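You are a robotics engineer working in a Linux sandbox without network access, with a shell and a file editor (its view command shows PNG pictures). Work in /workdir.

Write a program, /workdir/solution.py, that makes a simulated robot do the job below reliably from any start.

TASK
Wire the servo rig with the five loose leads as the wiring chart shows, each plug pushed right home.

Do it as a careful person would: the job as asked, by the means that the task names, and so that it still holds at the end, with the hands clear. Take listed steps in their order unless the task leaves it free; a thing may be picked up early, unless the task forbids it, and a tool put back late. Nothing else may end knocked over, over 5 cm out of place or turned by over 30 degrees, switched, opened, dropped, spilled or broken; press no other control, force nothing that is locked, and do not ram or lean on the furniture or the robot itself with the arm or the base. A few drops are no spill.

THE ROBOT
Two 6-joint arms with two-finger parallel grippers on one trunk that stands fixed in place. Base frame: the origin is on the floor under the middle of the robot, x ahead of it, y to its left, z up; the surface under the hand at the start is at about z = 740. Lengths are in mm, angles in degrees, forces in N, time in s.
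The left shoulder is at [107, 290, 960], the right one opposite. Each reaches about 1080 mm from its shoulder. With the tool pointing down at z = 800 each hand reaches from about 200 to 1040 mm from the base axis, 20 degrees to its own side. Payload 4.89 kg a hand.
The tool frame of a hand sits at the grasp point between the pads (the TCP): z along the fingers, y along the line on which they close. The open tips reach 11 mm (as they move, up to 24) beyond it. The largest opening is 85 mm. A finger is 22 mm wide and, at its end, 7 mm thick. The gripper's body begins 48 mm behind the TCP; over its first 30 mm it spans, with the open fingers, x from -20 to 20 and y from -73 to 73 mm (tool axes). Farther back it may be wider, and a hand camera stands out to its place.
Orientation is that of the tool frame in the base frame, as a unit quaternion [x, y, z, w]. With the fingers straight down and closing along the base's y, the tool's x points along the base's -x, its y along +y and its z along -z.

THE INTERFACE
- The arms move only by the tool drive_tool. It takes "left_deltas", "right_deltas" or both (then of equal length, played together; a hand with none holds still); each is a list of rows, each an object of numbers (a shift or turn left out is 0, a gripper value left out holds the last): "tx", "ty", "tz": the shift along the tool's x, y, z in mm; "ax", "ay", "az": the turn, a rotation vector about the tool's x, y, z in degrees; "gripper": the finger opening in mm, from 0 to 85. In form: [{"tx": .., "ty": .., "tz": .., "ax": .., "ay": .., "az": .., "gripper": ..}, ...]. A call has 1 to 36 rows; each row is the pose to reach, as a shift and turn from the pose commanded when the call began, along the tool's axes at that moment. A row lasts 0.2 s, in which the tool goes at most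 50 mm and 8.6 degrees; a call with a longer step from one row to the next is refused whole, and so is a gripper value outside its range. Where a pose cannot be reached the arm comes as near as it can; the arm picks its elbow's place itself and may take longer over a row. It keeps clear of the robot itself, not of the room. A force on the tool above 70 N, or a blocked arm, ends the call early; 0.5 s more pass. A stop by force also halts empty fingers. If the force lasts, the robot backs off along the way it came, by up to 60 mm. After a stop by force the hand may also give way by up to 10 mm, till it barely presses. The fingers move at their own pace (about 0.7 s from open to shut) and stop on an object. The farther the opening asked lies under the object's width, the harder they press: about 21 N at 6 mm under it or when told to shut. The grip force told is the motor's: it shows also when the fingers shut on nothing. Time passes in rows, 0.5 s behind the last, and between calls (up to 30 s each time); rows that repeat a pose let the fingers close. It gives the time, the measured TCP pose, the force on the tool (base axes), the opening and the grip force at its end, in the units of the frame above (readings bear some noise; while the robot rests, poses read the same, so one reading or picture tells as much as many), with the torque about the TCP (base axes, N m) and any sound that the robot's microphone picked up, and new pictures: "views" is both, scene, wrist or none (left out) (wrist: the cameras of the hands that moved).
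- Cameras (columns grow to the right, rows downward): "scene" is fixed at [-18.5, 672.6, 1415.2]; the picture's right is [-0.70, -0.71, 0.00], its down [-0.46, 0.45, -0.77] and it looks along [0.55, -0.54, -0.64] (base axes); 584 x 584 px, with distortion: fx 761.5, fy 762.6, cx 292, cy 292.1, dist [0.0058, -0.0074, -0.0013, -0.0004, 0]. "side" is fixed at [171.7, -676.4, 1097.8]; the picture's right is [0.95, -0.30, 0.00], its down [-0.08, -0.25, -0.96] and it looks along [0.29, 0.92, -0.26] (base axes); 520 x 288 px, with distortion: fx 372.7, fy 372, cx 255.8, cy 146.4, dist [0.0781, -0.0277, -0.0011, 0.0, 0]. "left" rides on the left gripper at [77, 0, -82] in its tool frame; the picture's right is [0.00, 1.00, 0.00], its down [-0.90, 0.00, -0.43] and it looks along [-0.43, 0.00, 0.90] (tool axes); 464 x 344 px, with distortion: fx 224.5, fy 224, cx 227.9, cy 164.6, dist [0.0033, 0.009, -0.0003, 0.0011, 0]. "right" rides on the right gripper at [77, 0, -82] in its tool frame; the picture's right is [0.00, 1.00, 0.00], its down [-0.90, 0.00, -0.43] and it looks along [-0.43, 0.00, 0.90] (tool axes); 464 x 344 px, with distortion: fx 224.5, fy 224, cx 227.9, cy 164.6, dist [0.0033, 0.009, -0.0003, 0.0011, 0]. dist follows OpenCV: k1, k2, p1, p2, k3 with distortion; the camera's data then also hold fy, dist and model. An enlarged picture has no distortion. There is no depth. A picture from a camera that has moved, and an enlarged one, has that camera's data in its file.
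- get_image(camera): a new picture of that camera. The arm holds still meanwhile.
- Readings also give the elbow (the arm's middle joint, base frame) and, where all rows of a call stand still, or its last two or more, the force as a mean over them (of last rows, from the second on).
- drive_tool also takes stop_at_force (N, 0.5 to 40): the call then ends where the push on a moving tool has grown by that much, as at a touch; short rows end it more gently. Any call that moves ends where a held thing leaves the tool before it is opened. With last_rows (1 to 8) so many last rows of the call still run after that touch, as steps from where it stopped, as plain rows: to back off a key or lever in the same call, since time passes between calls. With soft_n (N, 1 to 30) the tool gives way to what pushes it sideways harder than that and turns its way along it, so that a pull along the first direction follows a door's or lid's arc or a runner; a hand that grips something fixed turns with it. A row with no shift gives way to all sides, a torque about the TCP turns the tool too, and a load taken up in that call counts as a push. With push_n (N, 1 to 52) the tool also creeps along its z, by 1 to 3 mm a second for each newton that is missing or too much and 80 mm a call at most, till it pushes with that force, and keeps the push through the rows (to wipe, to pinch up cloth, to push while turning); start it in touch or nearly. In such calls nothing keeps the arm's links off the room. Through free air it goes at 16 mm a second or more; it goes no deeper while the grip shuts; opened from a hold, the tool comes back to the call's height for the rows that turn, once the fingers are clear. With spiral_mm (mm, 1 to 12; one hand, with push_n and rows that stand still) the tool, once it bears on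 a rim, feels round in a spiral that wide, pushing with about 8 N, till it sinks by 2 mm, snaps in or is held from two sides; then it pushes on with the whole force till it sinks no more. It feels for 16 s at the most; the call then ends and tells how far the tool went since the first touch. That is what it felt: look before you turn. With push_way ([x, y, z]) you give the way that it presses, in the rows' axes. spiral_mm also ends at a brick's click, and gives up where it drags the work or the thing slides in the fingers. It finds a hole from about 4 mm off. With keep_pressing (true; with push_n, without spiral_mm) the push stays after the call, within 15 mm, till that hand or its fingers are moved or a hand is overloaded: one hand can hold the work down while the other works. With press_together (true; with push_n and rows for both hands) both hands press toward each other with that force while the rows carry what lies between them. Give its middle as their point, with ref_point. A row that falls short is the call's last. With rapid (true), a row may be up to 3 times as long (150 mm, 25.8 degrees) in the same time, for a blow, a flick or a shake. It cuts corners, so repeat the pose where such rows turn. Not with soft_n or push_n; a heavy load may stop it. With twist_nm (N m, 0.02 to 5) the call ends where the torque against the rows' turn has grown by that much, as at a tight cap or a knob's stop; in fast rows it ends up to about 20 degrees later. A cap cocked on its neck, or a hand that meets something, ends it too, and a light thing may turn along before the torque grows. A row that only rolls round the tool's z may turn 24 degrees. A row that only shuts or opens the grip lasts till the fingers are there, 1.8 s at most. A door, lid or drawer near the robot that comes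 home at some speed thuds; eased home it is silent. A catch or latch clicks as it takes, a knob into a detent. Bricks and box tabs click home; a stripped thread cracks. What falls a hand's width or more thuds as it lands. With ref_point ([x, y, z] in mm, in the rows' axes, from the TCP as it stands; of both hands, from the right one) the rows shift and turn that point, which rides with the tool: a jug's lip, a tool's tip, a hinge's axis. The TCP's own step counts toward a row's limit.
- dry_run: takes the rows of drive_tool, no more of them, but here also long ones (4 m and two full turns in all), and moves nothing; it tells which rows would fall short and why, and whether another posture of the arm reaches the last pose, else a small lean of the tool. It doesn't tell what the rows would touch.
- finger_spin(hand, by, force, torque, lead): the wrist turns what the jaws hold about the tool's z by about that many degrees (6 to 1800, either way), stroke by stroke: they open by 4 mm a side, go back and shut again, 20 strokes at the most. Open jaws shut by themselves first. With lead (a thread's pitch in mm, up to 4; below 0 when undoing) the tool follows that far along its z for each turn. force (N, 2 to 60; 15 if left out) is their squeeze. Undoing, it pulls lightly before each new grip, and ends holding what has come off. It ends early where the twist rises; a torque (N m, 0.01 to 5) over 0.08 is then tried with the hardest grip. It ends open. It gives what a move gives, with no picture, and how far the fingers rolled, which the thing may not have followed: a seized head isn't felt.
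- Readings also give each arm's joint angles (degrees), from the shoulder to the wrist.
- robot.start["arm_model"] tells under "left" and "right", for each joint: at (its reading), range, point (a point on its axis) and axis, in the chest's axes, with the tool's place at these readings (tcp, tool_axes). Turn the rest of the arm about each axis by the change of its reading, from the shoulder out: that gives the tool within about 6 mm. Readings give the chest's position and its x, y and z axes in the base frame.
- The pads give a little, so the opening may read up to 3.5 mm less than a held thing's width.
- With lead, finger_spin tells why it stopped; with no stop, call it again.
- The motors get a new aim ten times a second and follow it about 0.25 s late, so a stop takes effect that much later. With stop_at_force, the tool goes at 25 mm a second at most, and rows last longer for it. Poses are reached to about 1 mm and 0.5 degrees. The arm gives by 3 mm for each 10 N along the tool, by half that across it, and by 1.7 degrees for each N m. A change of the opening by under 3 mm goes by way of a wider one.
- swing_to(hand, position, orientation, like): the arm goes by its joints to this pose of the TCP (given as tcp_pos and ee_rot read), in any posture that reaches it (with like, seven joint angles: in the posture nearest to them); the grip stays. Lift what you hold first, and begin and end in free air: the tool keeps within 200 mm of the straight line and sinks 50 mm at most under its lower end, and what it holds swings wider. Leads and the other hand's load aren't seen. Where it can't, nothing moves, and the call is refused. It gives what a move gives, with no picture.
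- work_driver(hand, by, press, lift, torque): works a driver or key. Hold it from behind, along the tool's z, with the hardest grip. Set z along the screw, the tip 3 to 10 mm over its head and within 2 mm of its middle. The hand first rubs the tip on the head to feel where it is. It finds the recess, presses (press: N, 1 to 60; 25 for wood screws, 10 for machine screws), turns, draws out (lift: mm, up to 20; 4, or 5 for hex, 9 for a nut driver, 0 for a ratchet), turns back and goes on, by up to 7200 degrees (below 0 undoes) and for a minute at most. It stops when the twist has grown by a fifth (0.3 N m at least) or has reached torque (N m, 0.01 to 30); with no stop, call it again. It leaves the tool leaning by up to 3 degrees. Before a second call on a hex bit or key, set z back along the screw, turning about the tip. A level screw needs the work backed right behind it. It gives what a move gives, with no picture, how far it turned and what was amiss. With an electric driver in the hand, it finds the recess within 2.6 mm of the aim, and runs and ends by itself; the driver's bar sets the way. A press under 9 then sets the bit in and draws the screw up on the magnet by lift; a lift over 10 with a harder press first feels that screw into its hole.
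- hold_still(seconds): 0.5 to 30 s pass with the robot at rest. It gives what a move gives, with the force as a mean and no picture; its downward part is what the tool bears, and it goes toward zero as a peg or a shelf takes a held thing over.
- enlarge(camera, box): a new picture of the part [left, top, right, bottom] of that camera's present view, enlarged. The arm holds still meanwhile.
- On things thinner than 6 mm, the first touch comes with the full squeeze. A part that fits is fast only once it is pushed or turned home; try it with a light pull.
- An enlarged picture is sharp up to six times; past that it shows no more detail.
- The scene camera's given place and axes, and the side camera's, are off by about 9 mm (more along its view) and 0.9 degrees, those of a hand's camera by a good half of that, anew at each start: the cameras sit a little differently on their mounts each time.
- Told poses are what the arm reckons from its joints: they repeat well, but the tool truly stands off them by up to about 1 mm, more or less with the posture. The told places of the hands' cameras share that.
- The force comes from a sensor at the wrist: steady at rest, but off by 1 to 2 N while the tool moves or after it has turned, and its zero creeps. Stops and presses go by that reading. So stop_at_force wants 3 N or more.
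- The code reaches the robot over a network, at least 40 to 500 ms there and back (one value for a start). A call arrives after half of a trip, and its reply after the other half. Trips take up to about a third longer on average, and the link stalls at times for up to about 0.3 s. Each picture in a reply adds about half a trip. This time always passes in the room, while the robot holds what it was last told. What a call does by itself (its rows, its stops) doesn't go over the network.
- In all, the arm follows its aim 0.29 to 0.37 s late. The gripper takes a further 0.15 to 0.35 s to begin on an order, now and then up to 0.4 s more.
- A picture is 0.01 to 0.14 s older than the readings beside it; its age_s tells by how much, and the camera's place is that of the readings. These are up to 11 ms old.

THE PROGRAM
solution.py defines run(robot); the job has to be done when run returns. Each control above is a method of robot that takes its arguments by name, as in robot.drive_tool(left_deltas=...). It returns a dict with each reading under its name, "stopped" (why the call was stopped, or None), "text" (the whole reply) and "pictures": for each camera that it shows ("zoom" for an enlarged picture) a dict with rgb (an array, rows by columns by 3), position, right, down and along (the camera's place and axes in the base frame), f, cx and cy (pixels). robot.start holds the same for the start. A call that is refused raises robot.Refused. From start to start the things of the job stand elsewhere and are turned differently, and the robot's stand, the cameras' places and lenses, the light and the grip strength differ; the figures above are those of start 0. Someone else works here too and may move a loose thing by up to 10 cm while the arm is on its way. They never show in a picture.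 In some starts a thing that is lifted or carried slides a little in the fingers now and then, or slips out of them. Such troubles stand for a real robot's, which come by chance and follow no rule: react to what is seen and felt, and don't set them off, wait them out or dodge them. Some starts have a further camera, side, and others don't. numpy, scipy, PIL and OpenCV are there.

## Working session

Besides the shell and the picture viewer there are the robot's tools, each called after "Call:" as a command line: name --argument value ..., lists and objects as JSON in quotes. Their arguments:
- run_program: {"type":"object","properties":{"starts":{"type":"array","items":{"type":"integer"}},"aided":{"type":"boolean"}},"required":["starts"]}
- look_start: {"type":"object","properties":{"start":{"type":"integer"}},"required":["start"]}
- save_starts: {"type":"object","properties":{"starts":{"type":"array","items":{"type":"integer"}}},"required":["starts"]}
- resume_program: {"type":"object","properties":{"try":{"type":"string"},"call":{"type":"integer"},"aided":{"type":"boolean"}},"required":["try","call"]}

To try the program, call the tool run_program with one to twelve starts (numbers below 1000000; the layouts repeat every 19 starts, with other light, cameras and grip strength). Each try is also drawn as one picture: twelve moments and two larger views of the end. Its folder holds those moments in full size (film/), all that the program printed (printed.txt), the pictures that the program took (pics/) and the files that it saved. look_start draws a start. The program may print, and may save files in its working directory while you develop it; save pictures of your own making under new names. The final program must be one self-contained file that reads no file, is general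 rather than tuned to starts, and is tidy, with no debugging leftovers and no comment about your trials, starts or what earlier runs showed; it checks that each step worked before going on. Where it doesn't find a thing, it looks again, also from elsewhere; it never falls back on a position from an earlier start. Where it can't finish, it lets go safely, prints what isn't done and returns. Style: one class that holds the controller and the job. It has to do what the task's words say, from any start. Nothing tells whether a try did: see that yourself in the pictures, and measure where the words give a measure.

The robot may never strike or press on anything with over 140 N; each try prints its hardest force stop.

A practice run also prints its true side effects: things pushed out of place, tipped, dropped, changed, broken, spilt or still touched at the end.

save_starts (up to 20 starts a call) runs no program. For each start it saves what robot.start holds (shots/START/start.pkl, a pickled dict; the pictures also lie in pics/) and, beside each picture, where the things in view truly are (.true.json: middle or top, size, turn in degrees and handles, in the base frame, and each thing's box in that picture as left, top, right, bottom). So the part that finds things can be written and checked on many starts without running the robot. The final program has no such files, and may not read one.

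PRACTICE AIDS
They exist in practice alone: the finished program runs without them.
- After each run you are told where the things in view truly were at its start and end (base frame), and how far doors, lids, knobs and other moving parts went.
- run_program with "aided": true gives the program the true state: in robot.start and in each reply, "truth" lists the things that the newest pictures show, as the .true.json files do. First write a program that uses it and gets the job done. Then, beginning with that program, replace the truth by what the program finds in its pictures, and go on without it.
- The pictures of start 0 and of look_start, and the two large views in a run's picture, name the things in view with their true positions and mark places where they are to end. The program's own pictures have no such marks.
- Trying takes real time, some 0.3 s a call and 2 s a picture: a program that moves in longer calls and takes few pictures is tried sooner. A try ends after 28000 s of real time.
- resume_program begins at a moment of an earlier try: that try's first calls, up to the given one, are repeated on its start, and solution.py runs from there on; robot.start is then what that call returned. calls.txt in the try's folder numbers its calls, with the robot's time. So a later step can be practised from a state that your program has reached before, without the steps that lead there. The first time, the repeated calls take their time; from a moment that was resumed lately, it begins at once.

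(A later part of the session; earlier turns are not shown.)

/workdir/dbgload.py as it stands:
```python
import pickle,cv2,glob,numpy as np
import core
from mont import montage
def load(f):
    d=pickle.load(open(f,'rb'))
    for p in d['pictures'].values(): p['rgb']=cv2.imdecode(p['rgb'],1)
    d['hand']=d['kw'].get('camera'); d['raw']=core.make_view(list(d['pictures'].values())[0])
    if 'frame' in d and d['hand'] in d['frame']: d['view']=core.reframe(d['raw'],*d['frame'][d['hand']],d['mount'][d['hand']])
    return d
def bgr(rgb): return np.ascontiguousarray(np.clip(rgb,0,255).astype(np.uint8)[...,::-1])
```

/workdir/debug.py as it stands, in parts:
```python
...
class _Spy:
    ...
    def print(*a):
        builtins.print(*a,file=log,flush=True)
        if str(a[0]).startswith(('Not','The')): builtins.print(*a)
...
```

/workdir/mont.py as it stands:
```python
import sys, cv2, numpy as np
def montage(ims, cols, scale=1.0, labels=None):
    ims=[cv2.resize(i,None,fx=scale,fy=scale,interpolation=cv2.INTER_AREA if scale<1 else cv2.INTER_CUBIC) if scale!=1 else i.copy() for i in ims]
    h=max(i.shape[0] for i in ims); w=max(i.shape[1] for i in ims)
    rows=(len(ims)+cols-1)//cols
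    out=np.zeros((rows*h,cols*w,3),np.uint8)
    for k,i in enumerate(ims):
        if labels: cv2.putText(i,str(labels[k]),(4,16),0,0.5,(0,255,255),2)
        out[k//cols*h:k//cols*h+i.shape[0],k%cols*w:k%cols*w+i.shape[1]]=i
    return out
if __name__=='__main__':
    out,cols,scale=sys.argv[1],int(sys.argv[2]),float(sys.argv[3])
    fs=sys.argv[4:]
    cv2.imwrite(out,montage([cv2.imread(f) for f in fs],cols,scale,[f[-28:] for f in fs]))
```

```bash
cd /workdir; grep -n "STOPPED 316" runs/037_start5/log.txt; n=$(grep -n "STOPPED 316" runs/037_start5/log.txt | cut -d: -f1); sed -n $((n-16)),$((n+6))p runs/037_start5/log.txt | cut -c1-200; python3 - <<'E'
from dbgload import *
num=lambda f:int(f.split('/p')[-1].split('_')[0])
fs=[f for f in sorted(glob.glob('runs/037_start5/p*.pkl'),key=num) if 286<=num(f)<=322]
ims=[];lab=[]
for f in fs:
    d=load(f)
    print(f[-22:],d['reading']['right_tcp_pos'],[(p['centre'],p['tilt'],p['yaw']) for p in d.get('truth',[]) if p['name'] in('blue plug',) and p['centre'][1]>-80])
    ims.append(bgr(d['raw'].rgb*1.1)); lab.append(f.split('/')[-1])
cv2.imwrite('v/a.png',montage(ims,4,0.8,lab))
E
```

```text
121:STOPPED 316 move<hover<draw_out<take_step stopped in row 3 (right hand): the held thing left the tool; the commanded pose is now the measured one
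  high
  slide 0.1 [ 0.2 -0.7 -0.3]
FAKE
  lay down at [ -70. -192.    7.  -26.    0.]
  high
  ranked [(8.4, 'CONTROLLER BUS'), (8.5, 'WRIST IN'), (8.7, 'SHOULDER IN')]
620 CONTROLLER BUS  [-102.   46.  -29.] grip 3 3.0 28 room 30.6 snag 0.0 
  hover [-0.7 -0.6  0.  -0.4  0. ] 1.0
  down [ 0.1  0.1 -0.1] [ 0.  -0.3  0. ]
  width 16.0
  slide -0.5 [ 0.3 -0.4  0. ]
FAKE
  lay down at [-70.  66.   7.  26.   0.]
  ranked [(18.7, 'SHOULDER IN>'), (18.8, 'SHOULDER IN>'), (19.1, 'SHOULDER IN>')]
662 SHOULDER IN > [-312.  124. -122.] grip 3 3.0 28 room 30.9 snag 0.0 NOT FREE
  pull 13 [-265.  183.    0.] 44 to [-125.  143.] -38
STOPPED 316 move<hover<draw_out<take_step stopped in row 3 (right hand): the held thing left the tool; the commanded pose is now the measured one
  TILT hover 103
survey: blue 4 plugs
  ranked [(27.3, 'CONTROLLER BUS>'), (27.9, 'CONTROLLER BUS>'), (29.2, 'CONTROLLER BUS>')]
692 CONTROLLER BUS > [-314.  415.  -58.] grip 3 3.0 28 room -12.7 snag 0.0 NOT FREE
692 CONTROLLER BUS > [-314.  415.  -58.] grip 3 3.0 28 room -12.7 snag 0.0 NOT FREE
692 CONTROLLER BUS > [-314.  415.  -58.] grip 3 3.0 28 room -12.7 snag 0.0 NOT FREE
start5/p291_survey.pkl [296.7, -0.1, 1139.1] [([406.0, 46.0, 747.0], 90, -119.0), ([320.0, -9.0, 747.0], 90, -125.0)]
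start5/p292_survey.pkl [296.7, -0.1, 1139.1] [([406.0, 46.0, 747.0], 90, -119.0), ([320.0, -9.0, 747.0], 90, -125.0)]
_start5/p294_hover.pkl [404.4, 46.8, 838.7] [([406.0, 46.0, 747.0], 90, -119.0), ([320.0, -9.0, 747.0], 90, -125.0)]
/p299_seen_in_hand.pkl [404.3, 46.9, 767.9] [([406.0, 46.0, 747.0], 90, -119.0), ([320.0, -9.0, 747.0], 90, -125.0)]
/p304_seen_in_hand.pkl [471.9, 39.7, 791.2] [([474.0, 40.0, 770.0], 90, -90.0), ([327.0, -27.0, 747.0], 90, -161.0)]
start5/p314_survey.pkl [296.0, 0.1, 1138.9] [([300.0, 1.0, 1117.0], 90, -124.0), ([283.0, -18.0, 830.0], 25, 80.0)]
start5/p315_survey.pkl [296.0, 0.1, 1138.9] [([300.0, 1.0, 1117.0], 90, -124.0), ([198.0, 103.0, 839.0], 10, 61.0)]
_start5/p317_hover.pkl [292.4, 14.6, 1117.1] [([157.0, 138.0, 81.0], 34, -32.0), ([169.0, 28.0, 132.0], 103, -86.0)]
start5/p321_survey.pkl [297.3, -1.2, 1140.1] [([225.0, 222.0, 10.0], 102, -116.0), ([234.0, 103.0, 39.0], 129, -91.0)]
start5/p322_survey.pkl [297.3, -1.2, 1140.1] [([225.0, 222.0, 10.0], 102, -116.0), ([234.0, 103.0, 39.0], 129, -91.0)]
```

View /workdir/v/a.png

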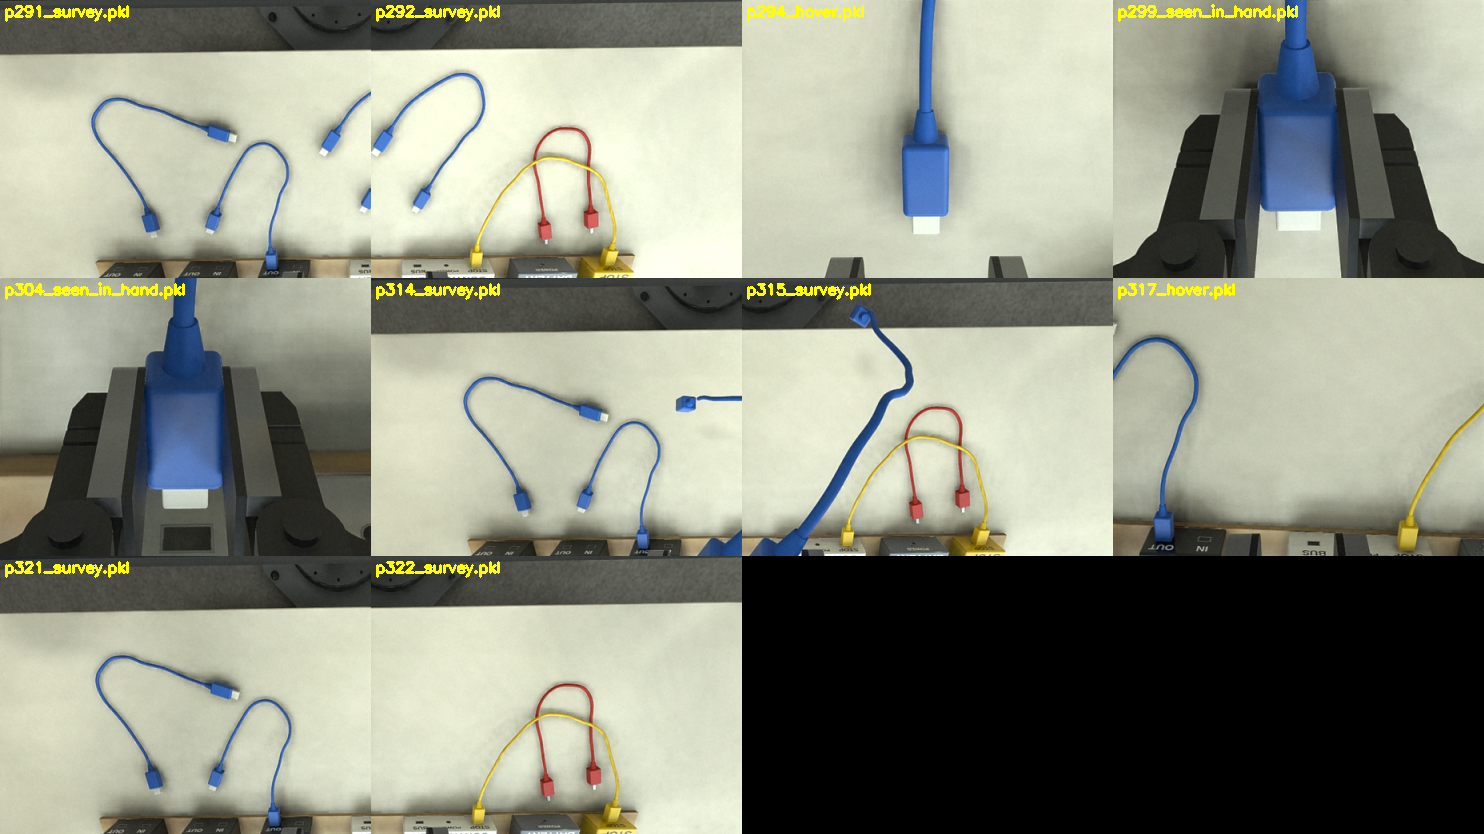

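```bash
cd /workdir; sed -n 303,317p runs/037_start5/calls.txt; python3 - <<'E'
from dbgload import *
for n in ('304_seen_in_hand','314_survey','315_survey'):
    d=load(f'runs/037_start5/p{n}.pkl'); r=d['reading']; print(n,r['right_width'],r['right_grip_force'],r['right_contact_force'],[p for p in d['truth'] if p['name']=='blue plug' and p['centre'][2]>1000])
import pickle,collections
c=collections.Counter()
for f in glob.glob('runs/0[123]*/p*_survey.pkl'):
    d=pickle.load(open(f,'rb'))
    if 'reading' not in d: continue
    h=d['kw']['camera']; w=d['reading'][h+'_width']; g=d['reading'][h+'_grip_force']
    c[round(w)]+=1
    if g>0.8 or any(p['centre'][2]>900 for p in d.get('truth',[]) if 'plug' in p['name']): print(f,w,g)
print(sorted(c.items()))
E
```

```text
303 646.3 s drive_tool
304 646.5 s enlarge
305 648.4 s drive_tool
306 649.5 s drive_tool
307 650.8 s drive_tool
308 652.5 s drive_tool
309 654.0 s drive_tool
310 655.9 s drive_tool
311 657.4 s drive_tool
312 659.4 s drive_tool
313 662.1 s drive_tool
314 662.3 s enlarge
315 662.6 s enlarge
316 671.8 s drive_tool
317 672.0 s enlarge
304_seen_in_hand 16.0 21.7 [0.3, -0.4, 0.0] []
314_survey 28.4 10.3 [0.3, 0.0, -0.4] [{'name': 'blue plug', 'centre': [300.0, 1.0, 1117.0], 'size': [16.0, 14.0, 46.0], 'yaw': -124.0, 'tilt': 90, 'foot_top_z': [1110.0, 1124.0]}]
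315_survey 28.4 10.3 [0.3, 0.0, -0.4] [{'name': 'blue plug', 'centre': [300.0, 1.0, 1117.0], 'size': [16.0, 14.0, 46.0], 'yaw': -124.0, 'tilt': 90, 'foot_top_z': [1110.0, 1124.0]}]
runs/037_start5/p315_survey.pkl 28.4 10.3
runs/037_start5/p314_survey.pkl 28.4 10.3
[(14, 200), (21, 10), (22, 70), (23, 4), (24, 1762), (25, 10), (26, 94), (27, 2), (28, 30), (29, 2), (85, 146)]
```

```bash
cd /workdir && cat src/60_job.py
```

```text
    # ------------------------------------------------------------ surveying

    def survey_from(self, outlook):
        """The leads that one outlook shows, and how sure that is."""
        self.move(self.hand, outlook, tool_axes(), rest=1)
        views = [self.look(self.hand, box) for box in ((0, 14, 248, 200), (216, 14, 464, 200))]
        top = top_view(views, np.arange(-400.0, 30), np.arange(-520.0, 520), 4.0)
        masks = {colour: colour_mask(top.rgb, colour) * (top.xs[:, None] < -2) for colour in HANDS}
        for socket, colour in list(self.seated.items()):
            if shortfall(top, masks[colour], home_pose(socket)) > 4.5:
                self.check_socket(socket)
        leads, sureness = [], np.inf
        for colour, mask in masks.items():
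            count = 2 * sum(row[0] == colour for row in CHART)
            plugs = [SimpleNamespace(colour=colour, pose=home_pose(socket), socket=socket)
                     for socket in self.seated if self.seated[socket] == colour]
            plugs += [SimpleNamespace(colour=colour, pose=pose, socket=None)
                      for pose in find_plugs(top, mask, count - len(plugs), plugs)]
            if len(plugs) == count:
                earlier = [lead for lead in self.leads if lead.colour == colour]
                found, margin = trace_leads(top, masks, colour, plugs, earlier)
                unwired = [lead for lead in found if ends_in(lead) < 2]
                sureness = min([sureness, margin] + [90 - lead.cost for lead in unwired])
                if margin < 25 or max(l.cost for l in found) > 60: print("survey:", colour, "margin", round(min(margin, 999)), [round(l.cost) for l in found])  #D
                leads += found
            if len(plugs) < count: print("survey:", colour, len(plugs), "plugs")  #D
        assign_sockets(leads)
        for number, lead in enumerate(leads):
            lead.number, lead.glow = number, cable_glow(top, lead)
            lead.points = cable_points(top, lead)
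            lead.reach = functools.partial(self.reach, HANDS[lead.colour])
        for lead in leads:
            lead.others = [other for other in leads if other is not lead]
            lead.under = {other.number for other in lead.others if lies_on(other, lead)}
            lead.wired = plugged_in(plugged_in(lead, 0), 1)
        return leads, sureness

    def survey(self):
        """Find the leads, from more outlooks while some are missing or in doubt."""
        findings = []
        for outlook in ((-213, 0, 398), (-190, 130, 420), (-190, -130, 420), (-260, 0, 450)):
            leads, sureness = self.survey_from(outlook)
            findings.append((len(leads), sureness, leads))
            if len(leads) == len(CHART) and sureness > 12:
                break
        self.leads = max(findings, key=lambda finding: finding[:2])[2]

    def check_socket(self, socket):
        """Look closely at a socket and note whether its plug is home, sits out or is gone."""
        home, colour = home_pose(socket), SOCKET_COLOURS[socket]
        self.use(HANDS[colour])
        self.move(self.hand, home[:3] + [38, 0, 110], tool_axes(), step=30)
        view = self.look(self.hand, SOCKET_BOX)
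        out = shortfall(view, colour_mask(balance(view.rgb), colour), home)
        print("  check", socket, round(out, 1))  #D
        self.seated.pop(socket, None)
        self.sitting_out.discard(socket)
        if out < 9:
            self.seated[socket] = colour
            if out > 1.9:
                self.sitting_out.add(socket)

    # ------------------------------------------------------------ handling a plug

    def width(self):
        return self.reading[self.hand + "_width"]

    def holds_plug(self):
        return self.width() > 10

    def settle(self, place, axes, **options):
        """Go to a pose and take out what the joints' friction leaves of the way."""
        if not self.move(self.hand, place, axes, rest=1, **options):
            return False
        miss = place - self.pose(self.hand)[0]
        if np.linalg.norm(miss) > 0.5:
            self.move(self.hand, place + miss, axes, rest=1)
        return True

    def hover(self, grip):
        """Open the fingers over a grip; gives the view of what lies below them."""
        self.move(self.hand, grip.place + 95 * UP, tool_axes(grip.heading), grip.opening, rest=1)
        view = self.look(self.hand, HOVER_BOX)
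        return changed(view, rgb=balance(view.rgb))

    def reach_down(self, grip, feel=0.0):
        """Lower the open fingers to a grip; tells whether nothing was in their way.

        They may feel on for the table. After a touch they ease off, or they would jam as they shut.
        """
        place, axes = grip.place + FINGER_REACH * UP, tool_axes(grip.heading)
        if not self.settle(place + 22 * UP, axes, step=15, stop_at_force=10):
            return False
        arrived = self.move(self.hand, place + 2 * feel * UP, axes, step=4, rest=1, stop_at_force=8)
        if arrived and feel:
            self.move(self.hand, place - feel * UP, axes, step=0.3, stop_at_force=4)
        reached = self.pose(self.hand)[0]
        print("  down", np.round(reached - place, 1), np.round(self.force(self.hand), 1))  #D
        if feel or self.reading["stopped"]:
            self.settle(reached + 0.8 * UP, axes)
            print("  eased", np.round(self.pose(self.hand)[0] - place, 1), np.round(self.force(self.hand), 1))  #D
        return reached[2] < place[2] + 2 + 0.7 * feel

    def stroke_flat(self, grip):
        """Bring the fingers to a grip on a lying plug; tells whether nothing was in their way.

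        A bend in its cable can hold a plug aslant. Pinched lightly and stroked down, it lies level.
        """
        if not self.reach_down(changed(grip, place=grip.place + (PINCH_HEIGHT - grip.lift) * UP)):
            return False
        self.grip(self.hand, BODY[1] - 1.5)
        print("  pinch", self.width(), self.reading[self.hand + "_grip_force"])  #D
        place, axes = grip.place + FINGER_REACH * UP, tool_axes(grip.heading)
        self.move(self.hand, place - 3 * UP, axes, step=2, rest=1, stop_at_force=12)
        print("  stroked", np.round(self.pose(self.hand)[0] - place, 1), np.round(self.force(self.hand), 1))  #D
        return self.pose(self.hand)[0][2] < place[2] + 3

    def pick(self, plug, grip):
        """Grip a plug; gives where its middle is from the TCP, ahead and up, or None."""
        self.misses[plug.goal] += 1
        view = self.hover(grip)
        mask = colour_mask(view.rgb, plug.colour)
        pose, cover = (fit_seated(view, mask, plug.pose) if plug.socket
                       else fit_plug(view, mask, plug.pose, (3, 3, 0, 8, 0)))
        print("  hover", np.round(pose - plug.pose, 1), round(cover, 2))  #D
        if cover < 0.6 or np.linalg.norm(pose[:2] - plug.pose[:2]) > 10:
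            return None
        pose[3] += grip.heading - plug.pose[3]
        grip = body_grip(pose, grip.back, grip.lift, grip.opening)
        may_be_bent = self.tries[plug.goal] > 1 and not plug.socket
        if not (self.stroke_flat(grip) if may_be_bent else self.reach_down(grip)):
            return None
        width = self.grip(self.hand, 0)
        print("  width", width)  #D
        on_its_side = width < BODY[1:].mean()
        if not 13 < width < 17.5 or on_its_side and "slot" in SOCKETS[plug.goal][1]:
            return None
        self.misses[plug.goal] = 0
        offset = pose[:3] + on_its_side * UP - self.pose(self.hand)[0]
        return np.array([offset[:2] @ direction(pose[3]), 0, offset[2]])

    def seen_in_hand(self, plug, held):
        """How far ahead of the TCP the held plug's middle appears."""
        place, tool = self.pose(self.hand)
        view = reframe(self.look(self.hand, GRIP_BOX), place, tool @ tool_axes().T)
        pose, cover = fit_plug(view, colour_mask(view.rgb, plug.colour), np.r_[held, 0, 0],
                               (3, 1, 0, 2, 0))
        return pose[0] if cover > 0.5 else np.nan

    def carry(self, lead, place, heading):
        """Lift a lead's held plug clear of the others and bring the TCP over a place."""
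        hand, (start, tool) = self.hand, self.pose(self.hand)
        first, last = carry_heights(lead, start, np.r_[place, heading, 0])
        if max(first, last) > 80: print("  high")  #D
        return (self.move(hand, (*start[:2], max(start[2], 45)), tool, step=10)
                and self.move(hand, (min(start[0], -40), start[1], first), tool, step=20)
                and self.move(hand, (*place[:2], last), tool_axes(heading), step=25))

    def bring_to_socket(self, lead, held):
        """Carry the held plug to just before its socket; tells whether it is held as it was."""
        plug = lead.ends[0]
        at_first = self.seen_in_hand(plug, held)
        before = home_pose(plug.goal)[:3] - held - [TIP_LENGTH[plug.colour] + 12, 0, 0]
        if not (self.carry(lead, before, 0) and self.settle(before, tool_axes(), step=12)):
            print("  not carried", self.reading["stopped"], self.width())  #D
            return False
        slide = self.seen_in_hand(plug, held) - at_first
        print("  slide", round(slide, 1), np.round(self.force(self.hand), 1))  #D
        return -1.3 < slide < 2.2

    def insert(self, plug, held):
        """Push the held plug into its socket from just before it; tells whether it went home."""
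        hand, axes, tip = self.hand, tool_axes(), TIP_LENGTH[plug.colour]
        home = home_pose(plug.goal)[:3] - held
        origin, frame = self.frame[hand]
        line = (self.aim[hand][0] - origin) @ frame
        self.heard = ""

        def push_to(depth, step):
            rows = self.rows_to(hand, np.r_[home[0] + depth, line[1:]], axes, step)
            self.play(hand, rows + rows[-1:])
            print("  push", depth, np.round(self.pose(hand)[0] - home, 1), np.round(self.force(hand), 1), self.heard)  #D
            return home - self.pose(hand)[0]

        if push_to(7 - tip, 4)[0] > tip - 3:
            self.play(hand, [np.zeros(6)] * 3, push_n=16, spiral_mm=5, push_way=[-1, 0, 0])
            self.aim[hand], line = self.base_pose(hand), self.pose(hand)[0]
            print("  spiral", np.round(line - home, 1), self.heard)  #D
            if home[0] - line[0] > tip - 4:
                return False
        short = push_to(7, 3)
        self.move(hand, self.pose(hand)[0], axes, step=4, rest=1)
        print("  eased", np.round(self.pose(hand)[0] - home, 1), np.round(self.force(hand), 1))  #D
        return short[0] < 2.0 if "snap" in self.heard else np.linalg.norm(short) < 1.2

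    def lay_down(self, lead, spot, held):
        """Take the held plug away from the sockets and lower it on a spot, or where it gets to."""
        place, axes = self.pose(self.hand)
        if self.holds_plug() and place[0] > -42 and place[2] > SOCKET_HEIGHT + 10:
            self.move(self.hand, (-48, *place[1:]), axes, step=4)
        print("  lay down at", np.round(spot))  #D
        place = spot[:3] - plug_axes(spot[3]) @ held
        if self.holds_plug() and not self.carry(lead, place, spot[3]):
            place[:2] = np.minimum(self.pose(self.hand)[0][:2], [-45, np.inf])
        if self.holds_plug():
            self.move(self.hand, place + 18 * UP, step=15)
            self.move(self.hand, place + UP, step=4, stop_at_force=6)

    def let_go(self):
        """Open the fingers a little and go straight up."""
        if self.width() < 22:
            self.grip(self.hand, max(self.width() + 8, 14))
        place, axes = self.pose(self.hand)
        self.move(self.hand, (*place[:2], max(place[2], 118)), axes, step=20)
        if np.linalg.norm(self.pose(self.hand)[0][:2] - place[:2]) > 1.5: print("  DRIFT", np.round(self.pose(self.hand)[0] - place, 1))  #D

    # ------------------------------------------------------------ the steps

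    def plug_in(self, lead, grip):
        """Push a lead's first plug home. If it slides in the fingers or sticks, it is laid down."""
        plug = lead.ends[0]
        held = self.pick(plug, grip)
        at_socket = held is not None and (plug.socket or self.bring_to_socket(lead, held))
        if held is not None and not (at_socket and self.insert(plug, held)):
            carried = plugged_in(lead, 0)
            self.lay_down(carried, nearby_spot(carried), held)
        self.let_go()
        if at_socket:
            plug.pose = home_pose(plug.goal)
            self.check_socket(plug.goal)

    def lay_aside(self, lead, grip, spot):
        """Take a lead's first plug from the table, or out of a socket, and lay it on a spot."""
        held = self.pick(lead.ends[0], grip)
        if held is not None:
            self.lay_down(lead, spot, held)
        self.let_go()

    def draw_out(self, lead, grip):
        """Draw a lead's first plug by its cable from where it can't be gripped or lifted."""
        self.misses[lead.ends[0].goal] = 0
        self.missed_pulls.append(grip.place)
        place, rotation = plan_pull(lead, grip)
        print("  pull", grip.index, np.round(grip.place), round(grip.heading), "to", np.round(place), round(rotation))  #D
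        view = self.hover(grip)
        nearby = lead.points[grip.index - 2:grip.index + 3]
        sideways = np.arange(-6, 6.1, 0.5)[:, None] * np.r_[direction(grip.heading + 90), 0]
        seen = sample(colour_mask(view.rgb, lead.colour), project(view, nearby + sideways[:, None]))
        weight = seen.mean(1) ** 2
        if weight.max() > 0.3:
            grip = changed(grip, place=grip.place + weight @ sideways / weight.sum())
            if self.reach_down(grip, feel=2.0) and 1.5 < self.grip(self.hand, 0) < 5:
                start, axes = self.pose(self.hand)
                level = FINGER_REACH + PULL_HEIGHT
                first = start[:2] + 0.25 * (place - start[:2])
                last = tool_axes(grip.heading + rotation)
                if (self.move(self.hand, (*first, level), axes, step=6)
                        and self.move(self.hand, (*place, level), last, step=8)):
                    self.move(self.hand, (*place, FINGER_REACH + 4), last, step=4, stop_at_force=6)
                    self.missed_pulls.clear()
            print("  width", self.width())  #D
        self.let_go()

    def choices(self):
        """Steps as (lead's index, end, spot): those that mend a socket, then the cheapest first."""
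        leads = self.leads
        for index, end in itertools.product(range(len(leads)), (0, 1)):
            lead = from_end(leads[index], end)
            plug = lead.ends[0]
            if plug.socket and plug.socket != plug.goal:
                yield index, end, free_spots(lead)[0]
            elif plug.socket in self.sitting_out and self.tries[plug.goal] < 6:
                yield index, end, None
        steps = [(cost + max(0, self.tries[leads[index].ends[end].goal] - 1), index, end, spot)
                 for cost, index, end, spot in rank_steps(leads)]
        print("  ranked", [(round(float(c), 1), leads[i].ends[e].goal + ">" * (s is not None)) for c, i, e, s in sorted(steps, key=lambda step: step[0])[:3]])  #D
        for step in sorted(steps, key=lambda step: step[0]):
            yield step[1:]

    def take_step(self):
        """Do the first of the choices that has room; tells whether there was one.

        A plug that isn't free is first drawn out by its cable; one that faces away is turned round.
        """
        for index, end, spot in self.choices():
            lead = from_end(self.leads[index], end)
            plug, others = lead.ends[0], lead.others
            tops = np.vstack([own_tops(lead)] + [draped_tops(other, lead) for other in others])
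            backwards = abs(wrap(plug.pose[3])) > WRIST_RANGE
            grip = best_grip(tops, plug.pose + [0, 0, 0, 180 * backwards, 0])
            snag = max((snags(lead, other).max() for other in others), default=0)
            free = (grip.room > -1 and snag < 0.6 * BLOCKED and self.misses[plug.goal] < 2
                    and lead.reach(plug.pose) > -10)
            print(round(self.reading["clock"]), plug.goal, ">" * (spot is not None), np.round(plug.pose[[0, 1, 3]]), "grip", grip.back, grip.lift, grip.opening, "room", round(grip.room, 1), "snag", round(snag, 1), "" if free else "NOT FREE")  #D
            pull = None if free or plug.socket else cable_grip(lead, self.missed_pulls)
            if free or pull:
                self.use(HANDS[plug.colour])
                self.tries[plug.goal] += 1
                if pull:
                    self.draw_out(lead, pull)
                elif backwards:
                    self.lay_aside(lead, grip, turning_spot(lead))
                elif spot is None:
                    self.plug_in(lead, grip)
                else:
                    self.lay_aside(lead, grip, spot)
                return True
        return False

    # ------------------------------------------------------------ the job

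    def undone(self):
        """The chart's sockets that lack their plug, pushed home."""
        plugs = [plug for lead in self.leads for plug in lead.ends]
        wrong = {plug.socket for plug in plugs if plug.socket != plug.goal}
        return [socket for socket in SOCKET_COLOURS
                if socket not in self.seated or socket in wrong | self.sitting_out]

    def wire(self):
        """Survey and act in turns, till a close look at every socket finds nothing left to do."""
        idle = 0
        for _ in range(MOST_STEPS):
            self.survey()
            if not self.undone():
                for socket in SOCKET_COLOURS:
                    self.check_socket(socket)
                if not self.undone():
                    return
            elif self.take_step():
                idle = 0
            elif idle == 2:
                return
            else:
                idle += 1
                self.misses.clear()

    def run(self):
        try:
            if not self.find_rig():
                print("Not done: the rig was not found, and no lead is plugged in.")
                return
            self.wire()
        except self.robot.Refused as refusal:
            print("The robot refused a call:", refusal)
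            self.let_go()
        self.park(self.hand)
        undone = self.undone()
        print("Not done: no plug is home in " + ", ".join(undone) + "." if undone
              else "The rig is wired as the chart shows.")
```

```bash
cd /workdir && cat src/50_ctl.py; cat src/00_head.py; cat final.sh mk.sh fault3.py
```

```text
class RigWiring:
    """The arms' controller and the wiring job."""

    def __init__(self, robot):
        self.robot = robot
        self.reading = dict(robot.start)
        self.aim = {hand: self.base_pose(hand) for hand in SIDES}
        self.frame = {hand: BASE_FRAME for hand in SIDES}
        self.mount = {hand: np.zeros(6) for hand in SIDES}
        self.heard = ""
        self.hand = "left"
        self.leads = []
        self.seated = {}
        self.sitting_out = set()
        self.tries = collections.Counter()
        self.misses = collections.Counter()
        self.missed_pulls = []

    # ------------------------------------------------------------ arms

    def base_pose(self, hand):
        return (np.array(self.reading[hand + "_tcp_pos"], float),
                Rotation.from_quat(self.reading[hand + "_ee_rot"]).as_matrix())

    def pose(self, hand):
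        """The tool's measured pose in the hand's working frame."""
        (origin, axes), (place, tool) = self.frame[hand], self.base_pose(hand)
        return (place - origin) @ axes, axes.T @ tool

    def force(self, hand):  #D
        return np.array(self.reading[hand + "_contact_force"]) @ self.frame[hand][1]  #D
    def reach(self, hand, place):
        """How far a place on the table is from those that are too near the robot for the hand."""
        origin, axes = self.frame[hand]
        place = (origin + axes[:, :2] @ place[:2] - self.reading["chest position"])[:2]
        pivot = self.robot.start["arm_model"][hand]["point"][0][:2]
        return min(np.linalg.norm(place - pivot) - NEAREST_TO_PIVOT, place[0] - NEAREST_AHEAD)

    def note(self, reply):
        self.reading.update(reply)
        self.heard += "".join(line for line in reply["text"].splitlines() if "heard" in line)
        return reply

    def rows_to(self, hand, place, axes, step):
        """Rows that lead straight from the commanded pose to a pose of the working frame."""
        origin, frame = self.frame[hand]
        start, tool = self.aim[hand]
        shift = (origin + frame @ place - start) @ tool
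        rotation = Rotation.from_matrix(tool.T @ frame @ axes).as_rotvec(degrees=True)
        count = int(max(1, np.ceil(np.linalg.norm(shift) / step),
                        np.ceil(np.linalg.norm(rotation) / 8.0)))
        return [np.r_[shift, rotation] * (k + 1) / count for k in range(count)]

    def play(self, hand, rows, grip=None, **options):
        """Run rows of shift and turn, and keep track of the commanded pose."""
        fingers = {} if grip is None else {"gripper": grip}
        deltas = [dict(zip(("tx", "ty", "tz", "ax", "ay", "az"), map(float, row)), **fingers)
                  for row in rows]
        reply = self.note(self.robot.drive_tool(**{hand + "_deltas": deltas}, **options))
        start, tool = self.aim[hand]
        self.aim[hand] = (start + tool @ rows[-1][:3],
                          tool @ Rotation.from_rotvec(rows[-1][3:], degrees=True).as_matrix())
        if reply["stopped"]:
            self.aim[hand] = self.base_pose(hand)
        return not reply["stopped"]

    def move(self, hand, place, axes=None, grip=None, step=45.0, rest=0, **options):
        """Go straight through free air; tells whether the tool got there."""
        place = np.array(place, float)
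        axes = self.pose(hand)[1] if axes is None else axes
        while True:
            rows = self.rows_to(hand, place, axes, step)
            rows += rows[-1:] * rest
            if not self.play(hand, rows[:36], grip, **options):
                return False
            if len(rows) <= 36:
                break
        (aimed, aimed_axes), (actual, actual_axes) = self.aim[hand], self.base_pose(hand)
        twist = Rotation.from_matrix(aimed_axes.T @ actual_axes).as_rotvec()
        arrived = np.linalg.norm(actual - aimed) < 4 and np.linalg.norm(twist) < 0.04
        trust = 0.25 if arrived else 1.0
        self.aim[hand] = (aimed + trust * (actual - aimed),
                          aimed_axes @ Rotation.from_rotvec(trust * twist).as_matrix())
        return arrived

    def grip(self, hand, opening):
        self.play(hand, [np.zeros(6)], opening)
        return self.reading[hand + "_width"]

    # ------------------------------------------------------------ cameras

    def snapshot(self, hand, box=None):
        """A view of the hand's camera, as told, in the base frame."""
        if box is None:
            return make_view(self.note(self.robot.get_image(camera=hand))["pictures"][hand])
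        reply = self.robot.enlarge(camera=hand, box=[int(edge) for edge in box])
        return make_view(self.note(reply)["pictures"]["zoom"])

    def look(self, hand, box=None):
        """A view in the rig's frame, with the camera's mounting error taken out."""
        return reframe(self.snapshot(hand, box), *self.frame[hand], self.mount[hand])

    def point_camera(self, hand, target, axes, distance):
        place = target - axes @ (distance * CAMERA_AXIS + CAMERA_PLACE)
        return self.move(hand, place, axes, grip=85, rest=1)

    # ------------------------------------------------------------ finding the rig

    def park(self, hand):
        self.move(hand, (-170, 550 * SIDES[hand], 300), tool_axes())

    def use(self, hand):
        """Bring a hand into play and put the other one out of its way."""
        if self.hand != hand:
            self.park(self.hand)
            self.hand = hand

    def find_rig(self):
        """Find the rig and calibrate both hands on it, from further places if need be."""
        views = [make_view(self.robot.start["pictures"][hand]) for hand in SIDES]
        for x, y, z in ((480, 280, 1120), (400, 200, 1180), (560, 380, 1150), (330, 330, 1100)) * 2:
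            rough_pose = locate_rig(views)
            if rough_pose is not None:
                self.frame = {hand: rig_frame(rough_pose) for hand in SIDES}
                if self.calibrate("right", rough_pose) and self.calibrate("left", rough_pose):
                    return True
                self.park(self.hand)
                self.frame, views = {hand: BASE_FRAME for hand in SIDES}, []
            for hand, side in SIDES.items():
                self.move(hand, (x, side * y, z), tool_axes(), grip=85)
            views += [self.snapshot(hand) for hand in SIDES]
        return False

    def calibrate(self, hand, rough_pose):
        """Fit the rig's pose and the camera's mounting to views of the sockets."""
        middle, outer, inner = {"left": (110, 285, 160), "right": (-205, -270, -10)}[hand]
        outlooks = [(middle, 0, 25, 0, 230), (outer, 0, 12, 0, 210), (middle, 0, 15, 50, 250),
                    (middle, 0, 15, -50, 250), (inner, 0, 38, 0, 250), (middle, 30, 25, 0, 230),
                    (middle, -30, 25, 0, 230), (outer, 0, 32, 0, 250)]
        state, sightings = np.r_[rough_pose, np.zeros(6)], []

        def sight(view, reach):
            return view, find_mouths(reframe(view, *rig_frame(state[:4]), state[4:]), reach)

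        self.use(hand)
        for along, yaw, tilt, spin, distance in outlooks:
            self.frame[hand] = rig_frame(state[:4])
            self.point_camera(hand, np.array([0, along, SOCKET_HEIGHT]),
                              tool_axes(yaw, tilt, spin), distance)
            settled = sum(len(mouths) > 1 for _, mouths in sightings) >= 3
            sightings.append(sight(self.snapshot(hand, (122, 85, 334, 244)), 7 if settled else 16))
            state, _ = adjust(sightings, state, rough_pose)
        sightings = [sight(view, 2.5) for view, _ in sightings]
        state, misses = adjust(sightings, state, rough_pose)
        self.frame[hand], self.mount[hand] = rig_frame(state[:4]), state[4:]
        return sum(len(mouths) > 1 for _, mouths in sightings) >= 5 and np.median(misses) < 0.5
"""Wire the servo rig as its chart shows, with the two hand cameras as the only eyes.

Each hand first calibrates its camera on the rig's sockets. It then repeats one cycle: survey
the table, choose a plug, grip it, push it into its socket, and check the result.

Lengths are in mm and angles in degrees. The rig's frame has its origin on the table under the
middle of the socket faces, with x into the sockets, y to the left and z up. A plug's frame has
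its origin in the middle of the body, with x towards the metal tip.

A plug has a colour, a pose (x, y, z, heading, pitch), the socket that it is in, if any, and its
goal. A lead has two such ends, the points of its cable, the other leads and those it lies under.
"""
import collections
import functools
import itertools
from types import SimpleNamespace

import cv2
import numpy as np
from scipy import ndimage
from scipy.optimize import least_squares
from scipy.spatial.distance import cdist
from scipy.spatial.transform import Rotation

# The rig: each socket's place along it and how its mouth looks.
SOCKETS = {
    "STOP": (335, "wide hole"),
    "BATTERY POWER": (235, "ringed hole"),
    "CONTROLLER STOP": (130, "wide hole"),
    "CONTROLLER POWER": (85, "narrow hole"),
    "CONTROLLER BUS": (40, "slot"),
    "SHOULDER IN": (-66, "ringed slot"),
    "SHOULDER OUT": (-104, "ringed slot"),
    "ELBOW IN": (-186, "ringed slot"),
    "ELBOW OUT": (-224, "ringed slot"),
    "WRIST IN": (-306, "ringed slot"),
    "WRIST OUT": (-344, "ringed slot"),
}
SOCKET_HEIGHT = 30.0
TABLE_EDGE = -295.0
LANDMARKS = [("red", (39, 335, 77)), ("orange", (64, -93, 66)),
             ("orange", (65, -205, 66)), ("orange", (64, -317, 66))]

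# The wiring chart: the lead's colour, its left socket and its right socket.
CHART = [
    ("yellow", "STOP", "CONTROLLER STOP"),
    ("red", "BATTERY POWER", "CONTROLLER POWER"),
    ("blue", "CONTROLLER BUS", "SHOULDER IN"),
    ("blue", "SHOULDER OUT", "ELBOW IN"),
    ("blue", "ELBOW OUT", "WRIST IN"),
]
SOCKET_COLOURS = {socket: colour for colour, *sockets in CHART for socket in sockets}

# The leads.
BODY = np.array([26.0, 16.0, 14.0])
BOOT_END = -23.0
TIP_LENGTH = {"yellow": 12.0, "red": 12.0, "blue": 10.0}
CABLE_LENGTH = {"yellow": 360.0, "red": 300.0, "blue": 300.0}
CABLE_RADIUS = 1.8

# The robot.
TABLE_Z = 740.0
UP = np.array([0.0, 0.0, 1.0])
BASE_FRAME = (np.zeros(3), np.eye(3))
SIDES = {"left": 1, "right": -1}
HANDS = {"yellow": "left", "red": "left", "blue": "right"}
CAMERA_PLACE = np.array([77.0, 0.0, -82.0])
CAMERA_AXIS = np.array([-0.43, 0.0, 0.903])
FINGER_REACH = 24.0
HOVER_BOX = (150, 85, 306, 205)
SOCKET_BOX = (150, 35, 306, 155)
GRIP_BOX = (178, 160, 278, 270)
PINCH_HEIGHT = 8.5
PULL_HEIGHT = 17.0
WRIST_RANGE = 135.0
# How near a hand can work on the table: to its arm's first joint, and ahead of the trunk.
NEAREST_TO_PIVOT = 283.0
NEAREST_AHEAD = 245.0
# The hand as boxes: back, front, reach past the pad's face, and height over the fingertips.
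HAND_OUTLINE = [(-11, 11, 7, 0), (-7.5, 7.5, 14, 6), (-15, 15, 33, 38), (-20, 20, 55, 60),
                (-105, -50, 25, 80)]

# The planner's cost of a plug that cannot be gripped where it lies.
BLOCKED = 10.0
# The cycles after which the job is given up.
MOST_STEPS = 45
#!/bin/bash
cd /workdir; ./mk.sh
grep -v '#D$' core.py > solution.py
printf '\n\ndef run(robot):\n    RigWiring(robot).run()\n' >> solution.py
python3 -c "import solution"; awk 'length>100{print FILENAME": "FNR}' solution.py; wc -l solution.py
#!/bin/bash
cd /workdir; cat src/*.py > core.py; cat core.py debug.py > solution.py; python3 -c "import core"


_plug_in=RigWiring.plug_in
def _bending(self,lead,grip):
    if not hasattr(self,'rng'): self.rng=np.random.default_rng(int(abs(self.robot.start['left_tcp_pos'][0])*10)); self.bent=set()
    plug=lead.ends[0]
    if len(self.bent)<2 and plug.goal not in self.bent and plug.pose[0]<-85 and grip.room>15 and not plug.socket and lead.reach(plug.pose)>50:
        self.bent.add(plug.goal); self.tries[plug.goal]-=1
        hand=self.hand; up=self.rng.random()<0.65; a=self.rng.uniform(28,45)
        view=self.hover(grip)
        pose,cover=fit_plug(view,colour_mask(view.rgb,plug.colour),plug.pose,(3,3,0,8,0))
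        lean=tool_axes(pose[3],-a); level=tool_axes(pose[3])
        first,second=(lean,level) if up else (level,lean)
        spot=np.r_[pose[:2],0]
        tcp=lambda axes,z:spot+z*UP-16*axes[:,2]
        self.move(hand,tcp(first,60),first,rest=1); self.move(hand,tcp(first,15 if up else 11.5),first,step=6,stop_at_force=6)
        w=self.grip(hand,0)
        self.move(hand,tcp(first,45),first,step=10); self.move(hand,tcp(second,45),second)
        self.move(hand,tcp(second,12),second,step=4,stop_at_force=6)
        self.grip(hand,26); self.move(hand,tcp(second,70),second,step=10); self.move(hand,tcp(level,110),level)
        print('BEND',plug.goal,'up' if up else 'down',round(a),w)
        return
    return _plug_in(self,lead,grip)
RigWiring.plug_in=_bending
MOST_STEPS=30

_bring=RigWiring.bring_to_socket
def _faking(self,lead,held):
    ok=_bring(self,lead,held)
    self.fakes=getattr(self,'fakes',0)
    if ok and self.fakes<5 and self.rng.random()<0.4:
        self.fakes+=1; print('FAKE'); return False
    return ok
RigWiring.bring_to_socket=_faking
```

```bash
cd /workdir && cat debug.py; ls runs | tail -12; cat ed.py; cat lg.py; ls -dt tries/* 2>/dev/null | head; ls
```

```text
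import pickle as _pk
class _Spy:
    def __init__(s,robot):
        s.r=robot; s.start=robot.start; s.Refused=robot.Refused; s.n=0; s.tag=''; s.job=None
    def __getattr__(s,name):
        f=getattr(s.r,name)
        def call(**kw):
            r=f(**kw); s.n+=1
            if r.get('stopped') and name!='dry_run':
                import sys
                fr=sys._getframe(1); names=[]
                while fr is not None and len(names)<5: names.append(fr.f_code.co_name); fr=fr.f_back
                print('STOPPED',s.n,'<'.join(names[1:]),str(r['stopped'])[:110])
            if r.get('pictures'):
                import sys
                fr=sys._getframe(1); names=[]
                while fr is not None and len(names)<4: names.append(fr.f_code.co_name); fr=fr.f_back
                who=[n for n in names if n not in('look','snapshot','<listcomp>')][0]
                d=dict(r); d['kw']=kw; d['pictures']={k:{**p,'rgb':cv2.imencode('.png',p['rgb'])[1]} for k,p in r['pictures'].items()}
                if s.job is not None:
                    d['frame']=s.job.frame; d['mount']=s.job.mount; d['seated']=dict(s.job.seated)
                    d['reading']={k:v for k,v in s.job.reading.items() if k not in('pictures','truth')}
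                if 'truth' in r and who in('hover','seen_in_hand'):
                    t=s.job.reading[kw['camera']+'_tcp_pos']
                    ps=sorted([p for p in r['truth'] if p['name'].endswith('plug')],key=lambda p:abs(p['centre'][0]-t[0])+abs(p['centre'][1]-t[1]))
                    if ps and abs(ps[0]['tilt']-90)>2: print('  TILT',who,ps[0]['tilt'])
                _pk.dump(d,open('p%03d_%s.pkl'%(s.n,who.replace('survey_from','survey')),'wb'))
            return r
        return call


MOST_STEPS=24
def run(robot):
    global print
    import builtins
    log=open('log.txt','w')
    def print(*a):
        builtins.print(*a,file=log,flush=True)
        if str(a[0]).startswith(('Not','The')): builtins.print(*a)
    np.set_printoptions(suppress=True,precision=1)
    spy=_Spy(robot); j=RigWiring(spy); spy.job=j
    j.run()
034_start17
034_start2473
034_start5
034_start8
035_start2473
036_start2473
037_start13
037_start15
037_start17
037_start18
037_start2473
037_start5
def sub(f,a,b,n=1):
    s=open(f).read(); assert s.count(a)==n,(f,a,s.count(a)); open(f,'w').write(s.replace(a,b))
H='src/00_head.py'; G='src/10_geo.py'; L='src/20_leads.py'; P='src/30_plan.py'; C='src/50_ctl.py'; J='src/60_job.py'
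"""one line per run: steps and oddities"""
import sys,re,glob
def short(g): return g.replace('CONTROLLER ','C').replace('SHOULDER ','S').replace('ELBOW ','E').replace('WRIST ','W').replace('BATTERY POWER','BAT').strip()
for d in sys.argv[1:]:
    out=[]
    for l in open(d+'/log.txt'):
        m=re.match(r'(\d+) ([A-Z ]+?) (>?) ?\[.*room (\S+) snag (\S+) ?(NOT FREE)?',l)
        if m:
            out.append(short(m[2])+m[3]+('(r%s)'%m[4] if float(m[4])<4 else '')+('(s%s)'%m[5] if float(m[5])>0 else '')+('!NF' if m[6] else '')); continue
        t=l.split()
        if t[0]=='slide' and not -1.0<float(t[1])<1.5: out.append('[slide %s]'%t[1])
        elif t[0]=='width' and not 15.5<float(t[1])<16.5: out.append('[w %s]'%t[1])
        elif t[0]=='check' and float(t[-1])>1.3: out.append('[chk %s %s]'%(short(' '.join(t[1:-1])),t[-1]))
        elif t[0] in('DROP','DRIFT','FAKE','BEND','TILT','STOPPED','high','spiral','pull','roll','not','survey:','Not','The'): out.append('['+' '.join(t[:1 if t[0] in('pull','spiral') else 5])+']')
        elif t[0]=='hover':
            v=[float(x) for x in re.findall(r'-?\d+\.?\d*',l)]
            if max(map(abs,v[:2]))>4 or v[-1]<0.9: out.append('[hover %s %s %s]'%(v[0],v[1],v[-1]))
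        elif t[0]=='down':
            v=[float(x) for x in re.findall(r'-?\d+\.?\d*',l)]
            if v[2]>1.5: out.append('[down %s]'%v[2])
        elif t[0]=='stroked':
            v=[float(x) for x in re.findall(r'-?\d+\.?\d*',l)]
            if not -2.2<v[2]<1.2: out.append('[stroked %s %s]'%(v[2],v[5]))
        elif t[0]=='push' and float(t[1])>0 and 'snap' not in l: out.append('[nosnap]')
    print(d.split('/')[-1],' '.join(out))
ba0.py
cache.py
cache2.py
core.py
corr0l.pkl
corr0r.pkl
dbgload.py
debug.py
e1.txt
e2.txt
e3.txt
e4.txt
ed.py
exp.py
explore.py
fault.py
fault2.py
fault3.py
final.sh
final_030.py
fitm.py
fitm2.py
geo.py
hv.py
ins.py
lay.py
lg.py
lib0.py
mk.sh
mkroll.py
mont.py
pics
prof.py
resume.py
roll.py
runs
shots
sol_batch010.py
solution.py
src
src_010
src_017
src_018
src_020
src_026
src_030
start0
sv.py
sv2.py
t1.py
t10.py
t11.py
t12.py
t13.py
t14.py
t2.py
t3.py
t31.py
t32.py
t33.py
t34.py
t35.py
t4.py
t5.py
t6.py
t7.py
t8.py
t9.py
tr.py
v
```

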